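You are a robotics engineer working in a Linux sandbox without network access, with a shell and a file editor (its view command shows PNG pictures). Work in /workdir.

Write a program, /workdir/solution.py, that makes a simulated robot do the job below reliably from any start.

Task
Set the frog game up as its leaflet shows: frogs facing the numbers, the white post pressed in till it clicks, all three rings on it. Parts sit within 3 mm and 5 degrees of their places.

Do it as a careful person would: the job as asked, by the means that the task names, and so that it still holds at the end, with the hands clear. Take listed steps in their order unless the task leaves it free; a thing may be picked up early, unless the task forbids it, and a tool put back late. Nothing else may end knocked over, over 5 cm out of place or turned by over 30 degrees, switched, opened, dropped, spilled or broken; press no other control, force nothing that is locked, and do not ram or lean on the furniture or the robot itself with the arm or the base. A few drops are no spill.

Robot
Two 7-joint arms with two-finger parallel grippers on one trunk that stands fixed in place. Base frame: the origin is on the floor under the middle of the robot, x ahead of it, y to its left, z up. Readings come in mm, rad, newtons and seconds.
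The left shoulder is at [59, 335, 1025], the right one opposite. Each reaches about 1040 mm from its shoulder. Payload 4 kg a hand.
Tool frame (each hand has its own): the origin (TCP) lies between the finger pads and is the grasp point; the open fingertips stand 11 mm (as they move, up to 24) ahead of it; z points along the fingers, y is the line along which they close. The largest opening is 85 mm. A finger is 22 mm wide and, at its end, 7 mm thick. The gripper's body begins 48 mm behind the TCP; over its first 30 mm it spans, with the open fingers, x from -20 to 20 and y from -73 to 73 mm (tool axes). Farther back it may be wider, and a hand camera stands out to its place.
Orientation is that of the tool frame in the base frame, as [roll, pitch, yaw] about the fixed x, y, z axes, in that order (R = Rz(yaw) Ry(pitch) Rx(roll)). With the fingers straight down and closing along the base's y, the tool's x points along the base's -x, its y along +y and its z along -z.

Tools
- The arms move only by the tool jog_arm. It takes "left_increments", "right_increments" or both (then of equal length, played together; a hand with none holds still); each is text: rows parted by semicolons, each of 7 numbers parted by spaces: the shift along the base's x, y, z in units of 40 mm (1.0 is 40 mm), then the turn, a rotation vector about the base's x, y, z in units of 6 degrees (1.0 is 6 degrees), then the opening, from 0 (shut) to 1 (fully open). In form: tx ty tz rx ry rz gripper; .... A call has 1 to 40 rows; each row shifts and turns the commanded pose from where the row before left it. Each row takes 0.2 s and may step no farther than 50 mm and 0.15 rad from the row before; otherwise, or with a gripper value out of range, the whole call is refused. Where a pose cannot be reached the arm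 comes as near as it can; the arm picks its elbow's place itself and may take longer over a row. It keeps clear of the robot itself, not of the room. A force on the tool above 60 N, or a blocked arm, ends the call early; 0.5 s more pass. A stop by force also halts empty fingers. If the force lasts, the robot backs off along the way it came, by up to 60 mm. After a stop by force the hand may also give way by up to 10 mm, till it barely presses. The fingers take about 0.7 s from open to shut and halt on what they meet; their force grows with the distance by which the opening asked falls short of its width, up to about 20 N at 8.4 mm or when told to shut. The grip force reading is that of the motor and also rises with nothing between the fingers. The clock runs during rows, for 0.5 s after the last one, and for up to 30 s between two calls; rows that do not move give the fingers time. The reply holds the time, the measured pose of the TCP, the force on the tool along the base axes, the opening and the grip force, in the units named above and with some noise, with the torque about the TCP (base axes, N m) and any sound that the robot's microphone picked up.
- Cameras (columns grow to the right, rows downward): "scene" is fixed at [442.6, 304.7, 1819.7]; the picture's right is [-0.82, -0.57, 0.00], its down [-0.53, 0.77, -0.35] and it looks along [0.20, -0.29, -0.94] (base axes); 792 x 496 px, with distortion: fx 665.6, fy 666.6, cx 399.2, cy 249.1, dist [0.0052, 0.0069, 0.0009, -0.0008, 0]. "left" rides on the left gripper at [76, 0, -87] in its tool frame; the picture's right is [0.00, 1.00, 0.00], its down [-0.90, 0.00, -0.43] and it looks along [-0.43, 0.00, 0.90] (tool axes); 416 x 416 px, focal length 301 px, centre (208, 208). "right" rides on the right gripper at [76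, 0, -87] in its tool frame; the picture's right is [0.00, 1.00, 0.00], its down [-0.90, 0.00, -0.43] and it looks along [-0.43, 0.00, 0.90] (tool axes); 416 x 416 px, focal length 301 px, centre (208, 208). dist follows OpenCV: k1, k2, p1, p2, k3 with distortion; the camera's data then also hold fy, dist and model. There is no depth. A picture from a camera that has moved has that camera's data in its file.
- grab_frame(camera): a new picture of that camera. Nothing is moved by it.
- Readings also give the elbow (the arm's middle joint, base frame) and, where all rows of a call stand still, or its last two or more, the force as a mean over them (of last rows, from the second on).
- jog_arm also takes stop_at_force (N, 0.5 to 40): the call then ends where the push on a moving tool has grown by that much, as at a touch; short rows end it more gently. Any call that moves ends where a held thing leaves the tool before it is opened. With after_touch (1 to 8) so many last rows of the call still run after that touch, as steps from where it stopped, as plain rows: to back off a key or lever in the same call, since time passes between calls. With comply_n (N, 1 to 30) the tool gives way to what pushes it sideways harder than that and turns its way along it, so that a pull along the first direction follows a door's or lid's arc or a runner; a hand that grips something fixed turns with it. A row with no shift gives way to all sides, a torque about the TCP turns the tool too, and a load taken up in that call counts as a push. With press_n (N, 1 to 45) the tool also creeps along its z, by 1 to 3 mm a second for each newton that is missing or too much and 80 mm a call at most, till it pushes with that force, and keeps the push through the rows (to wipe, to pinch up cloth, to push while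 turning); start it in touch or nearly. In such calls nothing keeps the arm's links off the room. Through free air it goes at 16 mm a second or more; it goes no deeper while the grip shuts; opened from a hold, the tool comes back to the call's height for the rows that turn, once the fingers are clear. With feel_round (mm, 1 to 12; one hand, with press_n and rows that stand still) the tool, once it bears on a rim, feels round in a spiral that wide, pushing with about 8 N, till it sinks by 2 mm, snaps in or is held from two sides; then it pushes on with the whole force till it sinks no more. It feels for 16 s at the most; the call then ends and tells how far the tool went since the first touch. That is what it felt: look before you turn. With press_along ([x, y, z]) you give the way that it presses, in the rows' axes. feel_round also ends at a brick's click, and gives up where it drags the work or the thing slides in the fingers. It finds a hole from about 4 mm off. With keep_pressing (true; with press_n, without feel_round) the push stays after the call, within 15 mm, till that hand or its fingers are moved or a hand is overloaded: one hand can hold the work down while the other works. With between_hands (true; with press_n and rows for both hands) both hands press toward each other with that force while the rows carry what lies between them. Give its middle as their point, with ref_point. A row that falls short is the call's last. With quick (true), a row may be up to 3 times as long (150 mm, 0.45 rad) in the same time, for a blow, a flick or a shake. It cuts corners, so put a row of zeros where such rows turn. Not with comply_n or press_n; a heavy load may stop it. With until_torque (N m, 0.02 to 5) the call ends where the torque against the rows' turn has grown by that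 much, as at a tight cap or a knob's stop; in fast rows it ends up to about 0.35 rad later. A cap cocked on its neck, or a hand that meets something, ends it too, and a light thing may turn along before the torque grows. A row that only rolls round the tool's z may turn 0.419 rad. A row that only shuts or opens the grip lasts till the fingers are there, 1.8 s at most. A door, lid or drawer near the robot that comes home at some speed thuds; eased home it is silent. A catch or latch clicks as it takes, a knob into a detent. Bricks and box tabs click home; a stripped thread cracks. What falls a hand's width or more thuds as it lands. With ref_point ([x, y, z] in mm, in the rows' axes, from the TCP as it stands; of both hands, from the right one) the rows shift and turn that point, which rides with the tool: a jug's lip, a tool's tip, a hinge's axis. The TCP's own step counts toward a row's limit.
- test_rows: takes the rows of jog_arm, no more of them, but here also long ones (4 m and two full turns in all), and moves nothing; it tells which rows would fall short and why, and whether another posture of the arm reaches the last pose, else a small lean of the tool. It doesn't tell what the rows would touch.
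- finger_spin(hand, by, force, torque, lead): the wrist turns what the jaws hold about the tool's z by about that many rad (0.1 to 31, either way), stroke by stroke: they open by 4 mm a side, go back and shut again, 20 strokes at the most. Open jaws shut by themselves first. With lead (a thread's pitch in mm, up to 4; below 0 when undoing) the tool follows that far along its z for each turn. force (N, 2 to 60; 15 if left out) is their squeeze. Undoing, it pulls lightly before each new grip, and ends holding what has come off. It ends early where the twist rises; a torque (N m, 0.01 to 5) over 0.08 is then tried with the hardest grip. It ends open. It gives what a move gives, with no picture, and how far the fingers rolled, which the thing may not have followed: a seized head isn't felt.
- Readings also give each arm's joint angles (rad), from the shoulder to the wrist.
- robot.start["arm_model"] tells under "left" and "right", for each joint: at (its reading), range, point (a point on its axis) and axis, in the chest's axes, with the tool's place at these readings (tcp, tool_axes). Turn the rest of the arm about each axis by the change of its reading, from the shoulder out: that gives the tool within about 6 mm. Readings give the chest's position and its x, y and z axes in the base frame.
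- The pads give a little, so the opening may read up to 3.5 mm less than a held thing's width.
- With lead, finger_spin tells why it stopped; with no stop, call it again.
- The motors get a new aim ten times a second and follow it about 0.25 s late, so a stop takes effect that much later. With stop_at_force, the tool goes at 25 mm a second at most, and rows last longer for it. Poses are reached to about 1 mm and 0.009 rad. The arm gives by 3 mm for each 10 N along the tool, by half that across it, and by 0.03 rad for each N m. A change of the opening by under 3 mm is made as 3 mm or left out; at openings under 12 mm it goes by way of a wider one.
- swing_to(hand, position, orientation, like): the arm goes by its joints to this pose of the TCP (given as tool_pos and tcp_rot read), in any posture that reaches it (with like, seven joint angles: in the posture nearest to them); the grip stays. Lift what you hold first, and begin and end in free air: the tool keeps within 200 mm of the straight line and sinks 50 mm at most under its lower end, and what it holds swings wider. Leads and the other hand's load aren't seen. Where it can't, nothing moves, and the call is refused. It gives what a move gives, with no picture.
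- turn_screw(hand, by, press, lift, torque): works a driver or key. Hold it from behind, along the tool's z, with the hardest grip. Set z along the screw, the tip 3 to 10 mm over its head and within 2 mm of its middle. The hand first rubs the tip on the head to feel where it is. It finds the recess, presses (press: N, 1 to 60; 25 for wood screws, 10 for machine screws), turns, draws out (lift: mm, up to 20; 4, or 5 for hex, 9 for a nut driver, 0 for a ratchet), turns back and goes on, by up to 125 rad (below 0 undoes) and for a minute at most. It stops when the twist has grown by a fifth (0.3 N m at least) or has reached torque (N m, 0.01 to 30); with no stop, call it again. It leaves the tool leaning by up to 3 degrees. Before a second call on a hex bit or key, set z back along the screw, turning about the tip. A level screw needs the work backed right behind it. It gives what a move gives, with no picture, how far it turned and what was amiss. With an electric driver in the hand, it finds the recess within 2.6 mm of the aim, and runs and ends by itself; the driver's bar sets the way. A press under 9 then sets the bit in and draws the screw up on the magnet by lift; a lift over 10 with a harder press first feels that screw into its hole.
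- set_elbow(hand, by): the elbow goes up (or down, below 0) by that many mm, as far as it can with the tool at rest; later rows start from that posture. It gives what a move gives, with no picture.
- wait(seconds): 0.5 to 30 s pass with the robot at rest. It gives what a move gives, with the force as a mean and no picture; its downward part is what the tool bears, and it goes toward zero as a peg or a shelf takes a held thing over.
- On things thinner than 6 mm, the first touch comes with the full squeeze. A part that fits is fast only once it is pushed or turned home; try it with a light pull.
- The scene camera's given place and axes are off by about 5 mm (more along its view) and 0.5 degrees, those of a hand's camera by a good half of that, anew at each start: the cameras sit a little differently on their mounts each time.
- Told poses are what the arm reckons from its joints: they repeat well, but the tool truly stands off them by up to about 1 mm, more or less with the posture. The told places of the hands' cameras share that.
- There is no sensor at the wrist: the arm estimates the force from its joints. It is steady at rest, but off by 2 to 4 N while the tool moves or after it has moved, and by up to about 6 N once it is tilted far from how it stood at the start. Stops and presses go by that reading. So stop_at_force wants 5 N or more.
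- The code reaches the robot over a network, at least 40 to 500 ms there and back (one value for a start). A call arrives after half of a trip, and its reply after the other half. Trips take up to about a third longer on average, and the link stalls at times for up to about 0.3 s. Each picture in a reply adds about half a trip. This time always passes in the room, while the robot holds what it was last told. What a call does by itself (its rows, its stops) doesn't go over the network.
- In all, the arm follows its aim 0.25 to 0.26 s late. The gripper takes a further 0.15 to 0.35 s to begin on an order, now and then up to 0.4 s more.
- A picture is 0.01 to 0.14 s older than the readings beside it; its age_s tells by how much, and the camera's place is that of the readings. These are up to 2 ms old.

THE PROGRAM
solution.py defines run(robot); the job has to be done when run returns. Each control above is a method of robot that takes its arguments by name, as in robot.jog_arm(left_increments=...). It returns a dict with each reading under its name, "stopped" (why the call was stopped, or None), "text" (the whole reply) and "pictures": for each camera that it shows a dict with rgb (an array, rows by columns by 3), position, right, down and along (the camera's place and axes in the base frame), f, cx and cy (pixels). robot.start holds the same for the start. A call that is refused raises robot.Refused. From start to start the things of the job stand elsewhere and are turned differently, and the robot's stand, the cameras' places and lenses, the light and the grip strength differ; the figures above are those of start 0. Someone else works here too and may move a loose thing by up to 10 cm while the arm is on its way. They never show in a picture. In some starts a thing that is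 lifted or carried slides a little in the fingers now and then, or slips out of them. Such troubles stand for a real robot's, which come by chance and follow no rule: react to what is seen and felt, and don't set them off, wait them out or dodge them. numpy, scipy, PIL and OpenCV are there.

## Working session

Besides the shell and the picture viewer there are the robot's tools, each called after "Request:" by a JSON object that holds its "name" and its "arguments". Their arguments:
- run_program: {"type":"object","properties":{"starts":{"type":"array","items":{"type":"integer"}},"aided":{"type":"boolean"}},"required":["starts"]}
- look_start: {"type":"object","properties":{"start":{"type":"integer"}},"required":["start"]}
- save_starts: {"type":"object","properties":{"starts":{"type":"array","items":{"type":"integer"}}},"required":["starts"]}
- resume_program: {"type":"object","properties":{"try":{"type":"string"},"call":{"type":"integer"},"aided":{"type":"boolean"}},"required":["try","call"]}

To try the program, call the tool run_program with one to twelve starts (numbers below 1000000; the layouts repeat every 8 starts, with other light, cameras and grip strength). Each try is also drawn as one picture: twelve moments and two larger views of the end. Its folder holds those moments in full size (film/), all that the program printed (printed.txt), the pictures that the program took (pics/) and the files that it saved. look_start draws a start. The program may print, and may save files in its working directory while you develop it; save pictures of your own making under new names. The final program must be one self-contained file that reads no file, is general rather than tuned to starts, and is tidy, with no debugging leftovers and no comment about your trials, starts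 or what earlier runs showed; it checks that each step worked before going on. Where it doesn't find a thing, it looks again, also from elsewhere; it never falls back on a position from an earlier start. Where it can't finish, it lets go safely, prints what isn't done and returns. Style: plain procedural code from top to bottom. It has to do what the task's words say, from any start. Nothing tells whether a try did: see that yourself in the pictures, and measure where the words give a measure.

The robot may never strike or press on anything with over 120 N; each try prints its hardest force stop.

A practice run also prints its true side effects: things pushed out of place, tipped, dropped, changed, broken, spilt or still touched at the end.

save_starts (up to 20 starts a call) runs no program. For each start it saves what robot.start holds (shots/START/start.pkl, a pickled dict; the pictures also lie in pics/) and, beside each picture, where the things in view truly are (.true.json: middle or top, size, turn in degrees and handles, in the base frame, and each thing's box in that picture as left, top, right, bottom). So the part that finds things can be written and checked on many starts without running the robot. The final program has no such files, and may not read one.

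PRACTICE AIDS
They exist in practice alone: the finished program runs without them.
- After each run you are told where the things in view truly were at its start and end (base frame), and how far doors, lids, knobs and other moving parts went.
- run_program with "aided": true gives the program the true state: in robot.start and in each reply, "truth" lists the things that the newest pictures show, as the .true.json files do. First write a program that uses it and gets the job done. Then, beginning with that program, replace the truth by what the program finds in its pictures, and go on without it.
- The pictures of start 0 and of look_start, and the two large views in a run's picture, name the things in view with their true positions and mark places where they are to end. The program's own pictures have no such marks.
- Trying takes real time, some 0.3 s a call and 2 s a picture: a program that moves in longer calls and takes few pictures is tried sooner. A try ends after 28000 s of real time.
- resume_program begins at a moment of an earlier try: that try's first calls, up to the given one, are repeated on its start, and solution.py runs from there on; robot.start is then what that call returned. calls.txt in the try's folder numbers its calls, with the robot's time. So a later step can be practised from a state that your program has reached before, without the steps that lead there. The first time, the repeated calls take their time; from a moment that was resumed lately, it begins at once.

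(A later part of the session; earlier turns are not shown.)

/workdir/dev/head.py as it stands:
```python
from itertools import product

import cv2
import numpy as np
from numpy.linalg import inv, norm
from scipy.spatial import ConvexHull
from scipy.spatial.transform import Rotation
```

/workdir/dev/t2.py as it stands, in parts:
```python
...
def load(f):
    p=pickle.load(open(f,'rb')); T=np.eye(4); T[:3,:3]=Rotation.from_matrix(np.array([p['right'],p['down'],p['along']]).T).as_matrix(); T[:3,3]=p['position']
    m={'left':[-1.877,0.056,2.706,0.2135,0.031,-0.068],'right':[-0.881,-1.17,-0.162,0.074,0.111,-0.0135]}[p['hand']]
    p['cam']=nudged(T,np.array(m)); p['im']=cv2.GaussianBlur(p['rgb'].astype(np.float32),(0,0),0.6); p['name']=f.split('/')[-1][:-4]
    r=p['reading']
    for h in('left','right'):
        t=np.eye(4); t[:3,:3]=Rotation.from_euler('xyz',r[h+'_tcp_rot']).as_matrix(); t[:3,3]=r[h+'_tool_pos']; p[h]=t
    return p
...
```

View /workdir/v/a.png

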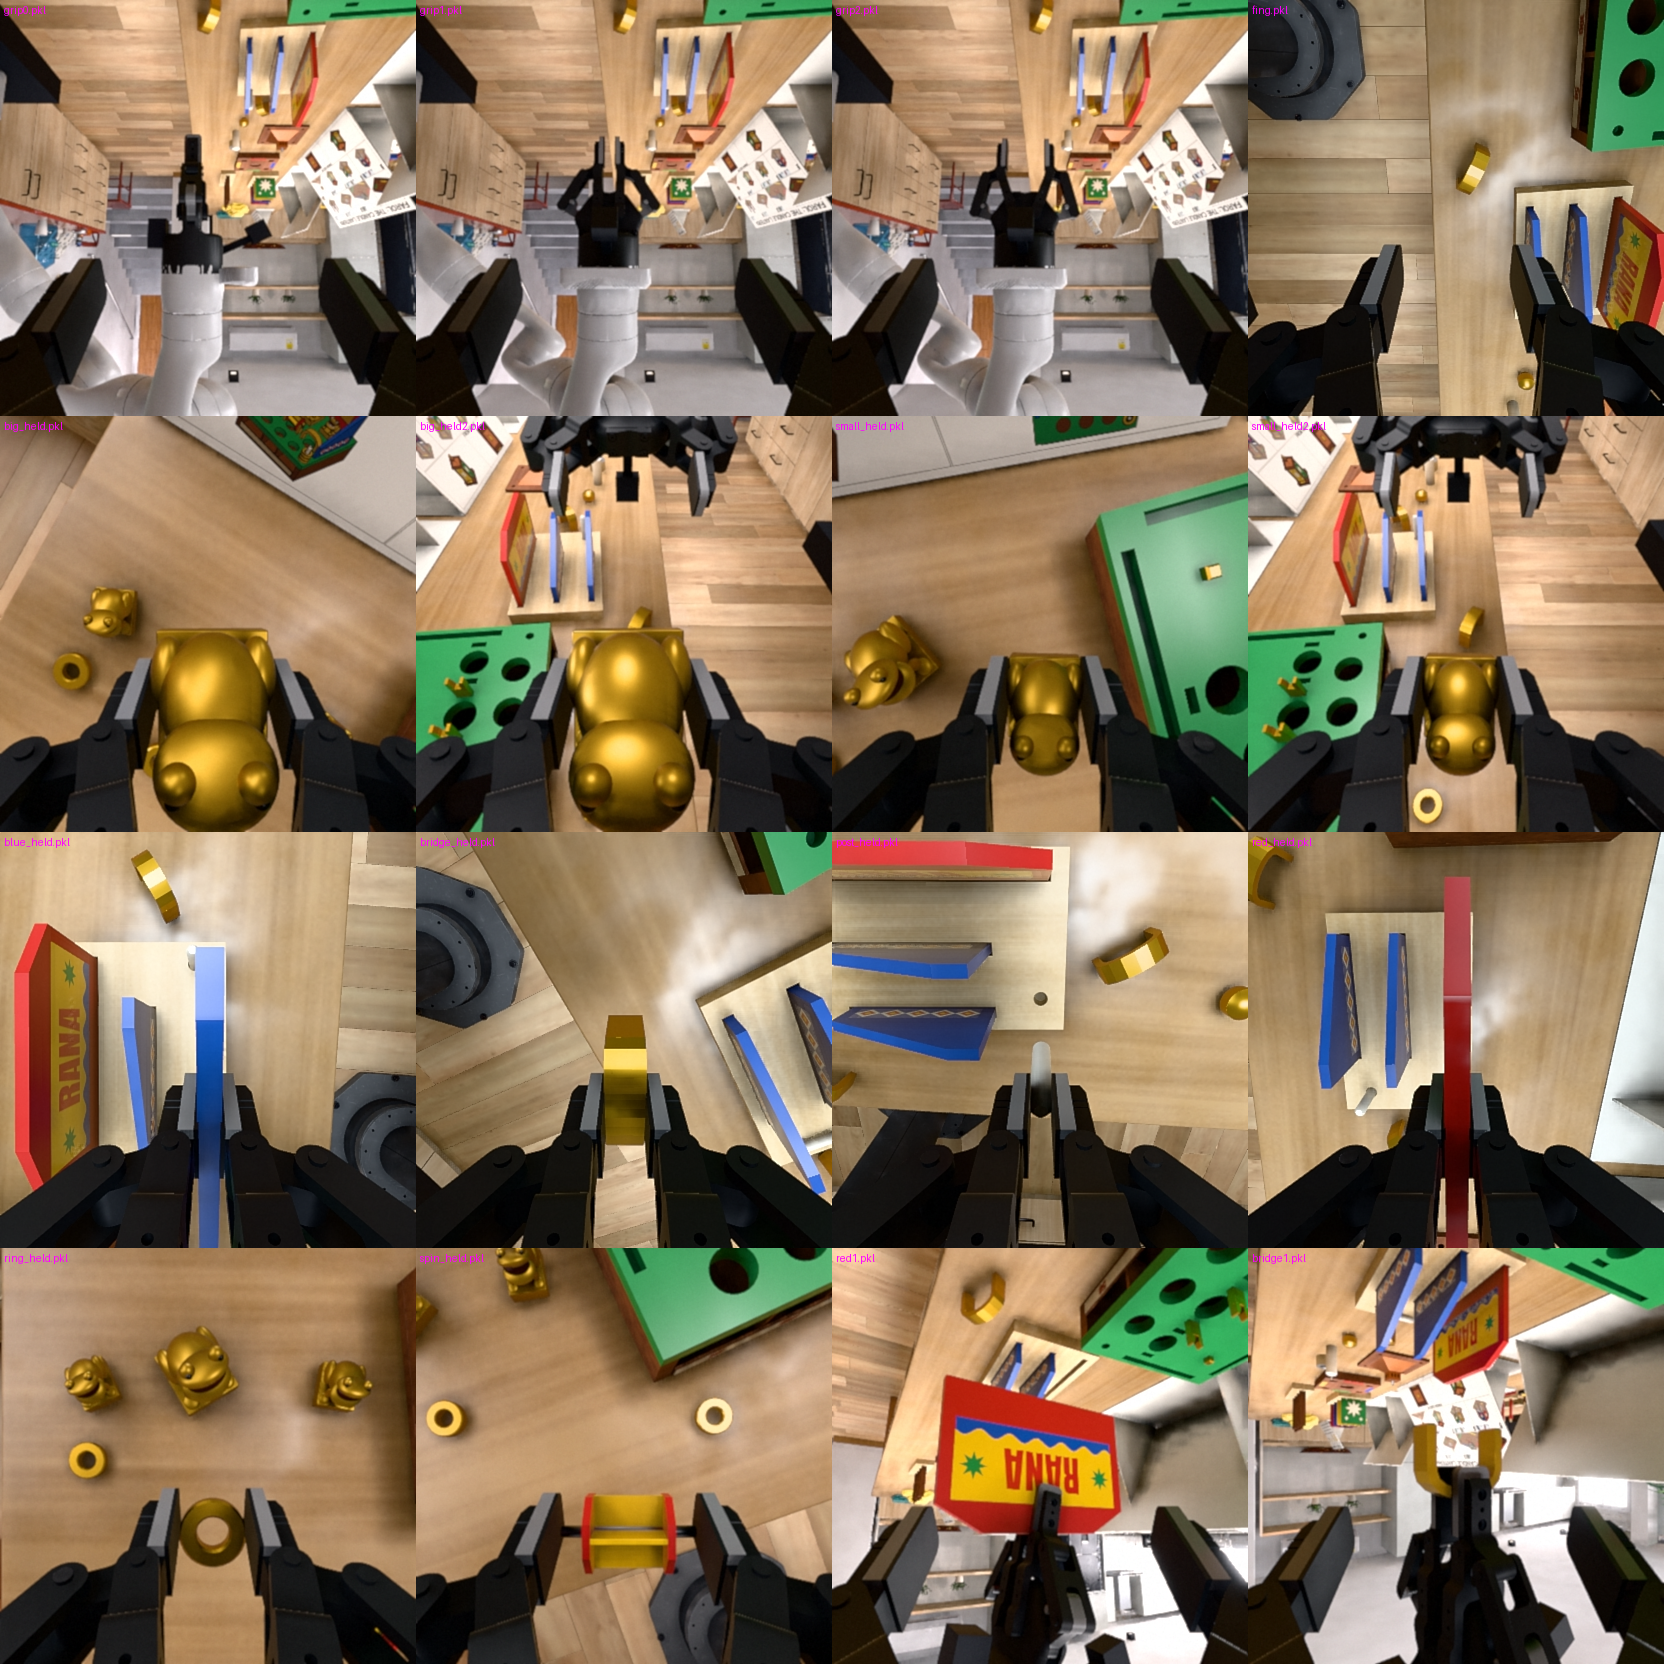

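```bash
cd /workdir; diff dev/boxfit.py dev/t2.py; cat dev/t3.py; cat dev/f1.py; cat dev/col.py; python3 - <<'E'
import pickle,numpy as np
from PIL import Image
ims=[]
for s in range(16):
    st=pickle.load(open(f'shots/{s}/start.pkl','rb'))
    for h in('left','right'): ims.append(st['pictures'][h]['rgb'][::2,::2])
Image.fromarray(np.vstack([np.hstack(ims[i:i+8]) for i in range(0,32,8)])).save('v/a.png')
E
```

```text
1,71c1,67
< # offline: bundle adjustment of the box's top layout
< import sys,glob,pickle,numpy as np,cv2
< from scipy.optimize import least_squares
< from scipy.spatial.transform import Rotation as Rot
< from scipy.ndimage import map_coordinates
< views=[pickle.load(open(f,'rb')) for f in sorted(glob.glob('runs/005_start0/box*.pkl'))]
< G=dict(z=806,hw=110,u0=-100,u1=100, fu=-66,fv=48,fr=15, mu=-20,mv=61,mr=15, pu=-75,pv=-92,pr=5,
<        su0=-28,su1=-12,s1a=34.5,s1b=40.5,s2a=82,s2b=88, bu0=88,bu1=96,bv=85.5, eu0=-42,eu1=78,ev0=96,ev1=104)
< keys=list(G)
< def feats(g):
<     P=[];N=[];K=[]
<     def circ(u,v,r,n):
<         a=np.arange(n)*2*np.pi/n; d=np.c_[np.cos(a),np.sin(a)]
<         P.append(np.array([u,v])+r*d);N.append(-d);K.extend([0]*n)
<     def rect(u0,u1,v0,v1,nu,nv,sg=-1,k=0):
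<         v0,v1=min(v0,v1),max(v0,v1)
<         for (a,b,nn,n) in (((u0,v0),(u1,v0),(0,-1),nu),((u0,v1),(u1,v1),(0,1),nu),((u0,v0),(u0,v1),(-1,0),nv),((u1,v0),(u1,v1),(1,0),nv)):
<             t=((np.arange(n)+1)/(n+1))[:,None]; P.append(np.array(a)*(1-t)+np.array(b)*t); N.append(np.tile(np.array(nn)*sg,(n,1)));K.extend([k]*n)
<     for s in(-1,0,1): circ(g['fu'],s*g['fv'],g['fr'],24); circ(g['mu'],s*g['mv'],g['mr'],24)
<     circ(g['pu'],g['pv'],g['pr'],12)
<     for s in(-1,1):
<         rect(g['su0'],g['su1'],s*g['s1a'],s*g['s1b'],4,1); rect(g['su0'],g['su1'],s*g['s2a'],s*g['s2b'],4,1)
<         rect(g['eu0'],g['eu1'],s*g['ev0'],s*g['ev1'],20,2)
<     rect(g['bu0'],g['bu1'],-g['bv'],g['bv'],2,24)
<     rect(g['u0'],g['u1'],-g['hw'],g['hw'],24,24,1,1)
<     P=np.vstack(P);return np.c_[P,np.full(len(P),g['z'])],np.vstack(N).astype(float),np.array(K)
< nv=len(views)
< free=[k for k in keys if k not in('u1',)]
< def unpack(x):
<     g=dict(G); g.update(zip(free,x[:len(free)])); g['u1']=-g['u0']; x=x[len(free):]
<     return g,x[:3],{'left':x[3:9],'right':x[9:15]},x[15:].reshape(nv,6)
< def proj(p,X,b,m,d):
<     X=X@Rot.from_euler('z',b[2],degrees=True).as_matrix().T+[b[0],b[1],0]
<     A=np.array([p['right'],p['down'],p['along']]); Y=(X-p['position'])@A.T
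<     e=m[p['hand']]+d
<     Y=(Y-e[:3])@Rot.from_rotvec(e[3:],degrees=True).as_matrix()
<     return np.stack([p['cx']-.5+p['f']*Y[...,0]/Y[...,2],p['cy']-.5+p['f']*Y[...,1]/Y[...,2]],-1)
< x=np.r_[[G[k] for k in free],739,-10,5,np.zeros(12+6*nv)]
< for reach in (10,6,4,3,2,1.5):
<     g,b,m,D=unpack(x); X,N,K=feats(g); obs=[]
<     for p,d in zip(views,D):
<         uv=proj(p,X,b,m,d); t=proj(p,X+np.c_[-N[:,1],N[:,0],0*K]*0.2,b,m,d)-uv; t/=np.linalg.norm(t,axis=1)[:,None]
<         n=np.c_[t[:,1],-t[:,0]]; n*=np.sign(((proj(p,X+np.c_[N,0*K]*0.2,b,m,d)-uv)*n).sum(1))[:,None]
<         s=np.arange(-reach-1.5,reach+1.51,0.25); q=uv[:,None]+s[None,:,None]*n[:,None]
<         im=cv2.GaussianBlur(p['rgb'].astype(np.float32),(0,0),0.6)
<         pr=np.stack([map_coordinates(im[...,c],[q[...,1],q[...,0]],order=1,mode='nearest') for c in range(3)],-1)
<         dd=pr[:,:-4]-pr[:,4:]; sm=s[2:-2]
<         gr=np.where(K[:,None]==0,dd[...,1],np.linalg.norm(dd,axis=-1))
<         ins=pr[:,:-4]; gr=gr*((ins[...,1]>ins[...,0]*1.05)|(K[:,None]==1))
<         i=np.clip(gr.argmax(1),4,gr.shape[1]-5); r=np.arange(len(i))
<         w=np.stack([gr[r,i+k] for k in range(-4,5)],1); w=np.maximum(w-0.5*w.max(1,keepdims=True),0)+1e-9
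<         off=sm[i]+0.25*(w*np.arange(-4,5)).sum(1)/w.sum(1)
<         fing=(uv[:,1]>250)&(np.abs(uv[:,0]-208)>85)
<         ok=(gr[r,i]>15)&(uv.min(1)>4)&(uv.max(1)<411)&~fing&(np.abs(off)<reach)
<         obs.append((ok,(uv+off[:,None]*n)[ok],n[ok]))
<     def res(x):
<         g,b,m,D=unpack(x); X,_,_=feats(g)
<         return np.concatenate([((proj(p,X[o],b,m,d)-q)*n).sum(1) for p,d,(o,q,n) in zip(views,D,obs)])
<     def pri(x):
<         g,b,m,D=unpack(x); return np.r_[(D/[.4,.4,.4,.06,.06,.06]).ravel()*1.0, (g['hw']-110)*0.0]
<     for it in range(3):
<         f=lambda x:np.r_[res(x),pri(x)]
<         r0=f(x); J=np.stack([(f(x+1e-3*e)-r0)/1e-3 for e in np.eye(len(x))],1)
<         w=np.ones(len(r0)); nr=len(res(x)); w[:nr]=1/(1+(r0[:nr]/(reach/5))**2)
<         H=J.T@(J*w[:,None])+1e-4*np.eye(len(x))
<         if reach>5: H[:len(free),:len(free)]+=np.eye(len(free))*0.01
<         x=x-np.linalg.solve(H,J.T@(w*r0))
<     print(reach,nr,np.median(np.abs(res(x))))
< g,b,m,D=unpack(x)
< print({k:round(float(v),2) for k,v in g.items()}); print(b,m); print(D.round(2))
< pickle.dump((g,b,m,D),open('dev/boxfit.pkl','wb'))
---
> # offline shape fitting
> import sys,glob,pickle
> exec(open('dev/head.py').read()); exec(open('src/10_geometry.py').read())
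> def load(f):
>     p=pickle.load(open(f,'rb')); T=np.eye(4); T[:3,:3]=Rotation.from_matrix(np.array([p['right'],p['down'],p['along']]).T).as_matrix(); T[:3,3]=p['position']
>     m={'left':[-1.877,0.056,2.706,0.2135,0.031,-0.068],'right':[-0.881,-1.17,-0.162,0.074,0.111,-0.0135]}[p['hand']]
>     p['cam']=nudged(T,np.array(m)); p['im']=cv2.GaussianBlur(p['rgb'].astype(np.float32),(0,0),0.6); p['name']=f.split('/')[-1][:-4]
>     r=p['reading']
>     for h in('left','right'):
>         t=np.eye(4); t[:3,:3]=Rotation.from_euler('xyz',r[h+'_tcp_rot']).as_matrix(); t[:3,3]=r[h+'_tool_pos']; p[h]=t
>     return p
> def proj(p,X):
>     Y=apply(inv(p['cam']),X); return Y[...,:2]/Y[...,2:]*p['f']+207.5
> def samples(p,clouds,T,gap=2):
>     hulls=[];uvs=[];mask=np.zeros((1664,1664),np.uint8)
>     for c in clouds:
>         uv=proj(p,apply(T,c)); i=cv2.convexHull(uv.astype(np.float32),returnPoints=False).ravel(); hulls.append(i); uvs.append(uv)
>         cv2.fillConvexPoly(mask,np.round(uv[i]*4*16).astype(np.int32),1,shift=4)
>     out=[]
>     for k,(i,uv) in enumerate(zip(hulls,uvs)):
>         j=np.roll(i,-1); d=uv[j]-uv[i]; L=norm(d,axis=1)+1e-9; cum=np.cumsum(L); s=np.arange(gap/2,cum[-1],gap); e=np.searchsorted(cum,s); t=1-(cum[e]-s)/L[e]
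>         q=uv[i[e]]+d[e]*t[:,None]; n=np.c_[d[e,1],-d[e,0]]/L[e,None]; n*=np.sign(((q-uv.mean(0))*n).sum(1))[:,None]
>         ok=np.ones(len(q),bool)
>         for o in(0.7,2):
>             z=np.clip(np.round((q+o*n)*4).astype(int),0,1663); ok&=mask[z[:,1],z[:,0]]==0
>         ok&=(q.min(1)>5)&(q.max(1)<410)
>         out.append((i[e][ok],j[e][ok],t[ok],q[ok],n[ok]))
>     return out
> def brass(pr):
>     R,G,B=pr[...,0],pr[...,1],pr[...,2]; return np.clip((0.42-(B+2)/(np.maximum(R,G)+4))/0.2,0,1)
> def edges(p,q,n,reach,cls):
>     s=np.arange(-reach-3,reach+3.01,0.25); z=(q[:,None]+s[None,:,None]*n[:,None]).astype(np.float32)
>     pr=cv2.remap(p['im'],z[...,0],z[...,1],cv2.INTER_LINEAR,borderMode=cv2.BORDER_REPLICATE)
>     pl=cv2.remap(cv2.GaussianBlur((255*(p['rgb']/255.)**2.2).astype(np.float32),(0,0),0.6),z[...,0],z[...,1],cv2.INTER_LINEAR); g=norm(pl[:,10:-14]-pl[:,14:-10],axis=-1); c=cls(pr); sm=s[12:-12]
>     sc=np.sqrt(g)*(0.1+c[:,4:-20])*(1.1-c[:,22:-2])*np.exp(-(sm/reach)**2)
>     pk=(g>=np.roll(g,1,1))&(g>=np.roll(g,-1,1)); pk[:,[0,-1]]=False
>     i=(sc*pk).argmax(1); r=np.arange(len(i)); ii=np.clip(i[:,None]+np.arange(-3,4),0,g.shape[1]-1)
>     w=g[r[:,None],ii]; w=np.maximum(w-0.6*g[r,i][:,None],0)+1e-9
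>     return (sm[ii]*w).sum(1)/w.sum(1),(sc*pk)[r,i]
> def fit(views,build,x,sig,cls,reaches=(6,4,3,2,2,1.5,1.5),skip=None,thr=1.0):
>     x=np.array(x,float); x0=x.copy(); sig=np.array(sig,float)
>     for reach in reaches:
>         clouds,T=build(x); obs=[]
>         for p in views:
>             for k,(i,j,t,q,n) in enumerate(samples(p,clouds,T(p) if callable(T) else T)):
>                 if len(q)==0: continue
>                 off,sc=edges(p,q,n,reach,cls); ok=sc>thr
>                 if skip: ok&=~skip(p,q)
>                 obs.append((p,k,i[ok],j[ok],t[ok,None],(q+off[:,None]*n)[ok],n[ok]))
>         def res(x):
>             clouds,T=build(x); return np.concatenate([((proj(p,apply(T(p) if callable(T) else T,clouds[k][i]*(1-t)+clouds[k][j]*t))-q)*n).sum(1) for p,k,i,j,t,q,n in obs])
>         r=res(x); J=np.stack([(res(x+1e-3*e)-r)/1e-3 for e in np.eye(len(x))],1); d=np.zeros(len(x))
>         for _ in range(4):
>             w=1/(1+((r+J@d)/(reach/4))**2); d=-np.linalg.solve(J.T@(J*w[:,None])+np.diag(1/sig**2),J.T@(w*r)+(x-x0)/sig**2)
>         x+=d
>     print('n',len(r),'med',np.median(abs(r+J@d)).round(3)); return x
> def draw(views,build,x,out,cols=4,half=70,sc=3):
>     clouds,T=build(x); ims=[]
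>     for p in views:
>         S=samples(p,clouds,T(p) if callable(T) else T); q=np.vstack([s[3] for s in S]); c=np.clip(np.round((q.min(0)+q.max(0))/2).astype(int),half,416-half)
>         im=cv2.resize(p['rgb'][c[1]-half:c[1]+half,c[0]-half:c[0]+half],None,fx=sc,fy=sc,interpolation=cv2.INTER_CUBIC)
>         for a in (q-c+half+.5)*sc-.5: im[int(np.clip(round(a[1]),0,im.shape[0]-1)),int(np.clip(round(a[0]),0,im.shape[1]-1))]=(0,255,255)
>         cv2.putText(im,p['name'],(2,12),0,0.4,(255,0,255)); ims.append(im)
>     while len(ims)%cols: ims.append(ims[0]*0)
>     cv2.imwrite(out,np.vstack([np.hstack(ims[i:i+cols]) for i in range(0,len(ims),cols)])[...,::-1])
> rings=np.radians(np.arange(-75,76,15)); BALL=np.array([(np.cos(a)*c,np.cos(a)*s,np.sin(a)) for a in rings for c,s in circle(20)]+[(0,0,-1),(0,0,1)])
> def E(c,r,p=0): return apply(frame(c,pitch=p),BALL*np.array(r))
exec(open('dev/t2.py').read())
big=[load(f) for f in sorted(glob.glob('runs/006_start0/big[0-9].pkl'))]; small=[load(f) for f in sorted(glob.glob('runs/006_start0/small[0-9].pkl'))]
for p in big: p['k']=0
for p in small: p['k']=1
def frog(x,k,b):
    L,W,H=b
    C=[np.array(list(product((-L,L),(-W,W),(0,H))))]
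    def e(c,r,p=0): C.append(E((c[0]*k,c[1]*k,H+c[2]*k),np.array(r)*k,p))
    e((x[0],0,x[1]),x[2:5],x[5]); e((x[6],0,x[7]),x[8:11],x[11]); e((x[12],0,x[13]),x[14:17],x[17])
    for s in(-1,1):
        e((x[18],s*x[19],x[20]),x[21:24],x[24]); e((x[25],s*x[26],x[27]),[x[28]]*3); e((x[29],s*x[30],x[31]),(x[32],x[32],x[33]),x[34]); e((x[35],s*x[36],x[37]),x[38:41])
    return C
x=[4,18,23,20,16,30, -13,27,16,19,6,0, -11,42,18,19,6.5,25, 11,17,9,13,6.5,9,0, -9,11,50,5, -14,14,11,4,12,10, -18,16,2,6,5,2.5]
sig=[3]*41
for i in(5,11,17,24,34): sig[i]=10
def bb(y): return frog(y,1,y[41:44]),frame(y[44:47],y[47])
y=np.r_[x,26,23,9,560,290,740,0]
y=fit(big,bb,y,[0.01]*41+[1,1,1,5,5,.5,5],brass,(12,8,6))
for _ in range(2): y=fit(big,bb,y,sig+[1,1,1,5,5,.5,5],brass)
print(y.round(1).tolist()); draw(big,bb,y,'v/a.png',5,75,2)
def bs(z): return frog(y,z[7],z[:3]),frame(z[3:6],z[6])
z=fit(small,bs,[17,15,9,560,290,740,0,0.66],[1,1,1,5,5,.5,5,.1],brass,(10,8,6,4,3,2,2,1.5)); print(z.round(2).tolist()); draw(small,bs,z,'v/b.png',5,50,3)
cv2.imwrite('v/a.png',np.vstack([cv2.imread('v/a.png'),cv2.imread('v/b.png')])); np.save('dev/frog.npy',y)
exec(open('dev/shapefit.py').read())
big=[load(f) for f in sorted(glob.glob('runs/006_start0/big[0-9].pkl'))]; small=[load(f) for f in sorted(glob.glob('runs/006_start0/small[0-9].pkl'))]
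for p in big: p['k']=0
for p in small: p['k']=1
def frog(x,k,b):
    L,W,H=b
    C=[np.array(list(product((-L,L),(-W,W),(0,H))))]
    def e(c,r,p=0): C.append(E((c[0]*k,c[1]*k,H+c[2]*k),np.array(r)*k,p))
    e((x[0],0,x[1]),x[2:5],x[5]); e((x[6],0,x[7]),x[8:11],x[11]); e((x[12],0,x[13]),x[14:17],x[17])
    for s in(-1,1):
        e((x[18],s*x[19],x[20]),x[21:24],x[24]); e((x[25],s*x[26],x[27]),[x[28]]*3); e((x[29],s*x[30],x[31]),(x[32],x[32],x[33]),x[34]); e((x[35],s*x[36],x[37]),x[38:41])
    return C
x=[4,18,23,20,16,30, -13,27,16,19,6,0, -11,42,18,19,6.5,25, 11,17,9,13,6.5,9,0, -9,11,50,5, -14,14,11,4,12,10, -18,16,2,6,5,2.5]
sig=[3]*41
for i in(5,11,17,24,34): sig[i]=10
def bb(y): return frog(y,1,y[41:44]),frame(y[44:47],y[47])
y=np.r_[x,26,23,9,560,290,740,0]
y=fit(big,bb,y,[0.01]*41+[1,1,1,5,5,.5,5],brass,(12,8,6))
for _ in range(2): y=fit(big,bb,y,sig+[1,1,1,5,5,.5,5],brass)
print(y.round(1).tolist()); draw(big,bb,y,'v/a.png',5,75,2)
def bs(z): return frog(y,z[7],z[:3]),frame(z[3:6],z[6])
z=fit(small,bs,[17,15,9,560,290,740,0,0.66],[1,1,1,5,5,.5,5,.1],brass,(10,8,6,4,3,2,2,1.5)); print(z.round(2).tolist()); draw(small,bs,z,'v/b.png',5,50,3)
cv2.imwrite('v/a.png',np.vstack([cv2.imread('v/a.png'),cv2.imread('v/b.png')])); np.save('dev/frog.npy',y)
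import pickle,numpy as np,cv2,json
rows=[]
for s in (0,2,5,9,12,14):
    st=pickle.load(open(f'shots/{s}/start.pkl','rb'))
    p=st['pictures']['left']['rgb'][170:370,60:360].astype(np.float32)
    q=cv2.GaussianBlur(p,(0,0),0.6)
    R,G,B=q[...,0],q[...,1],q[...,2]
    y=(B+4)/(np.maximum(R,G)+8); h=(G+4)/(R+4)
    cm=lambda a:cv2.applyColorMap((np.clip(a,0,1)*255).astype(np.uint8),cv2.COLORMAP_TURBO)
    rows.append(np.vstack([p[...,::-1].astype(np.uint8),cm(y),cm((h-0.3)/1.0)]))
cv2.imwrite('v/a.png',np.hstack(rows))
```

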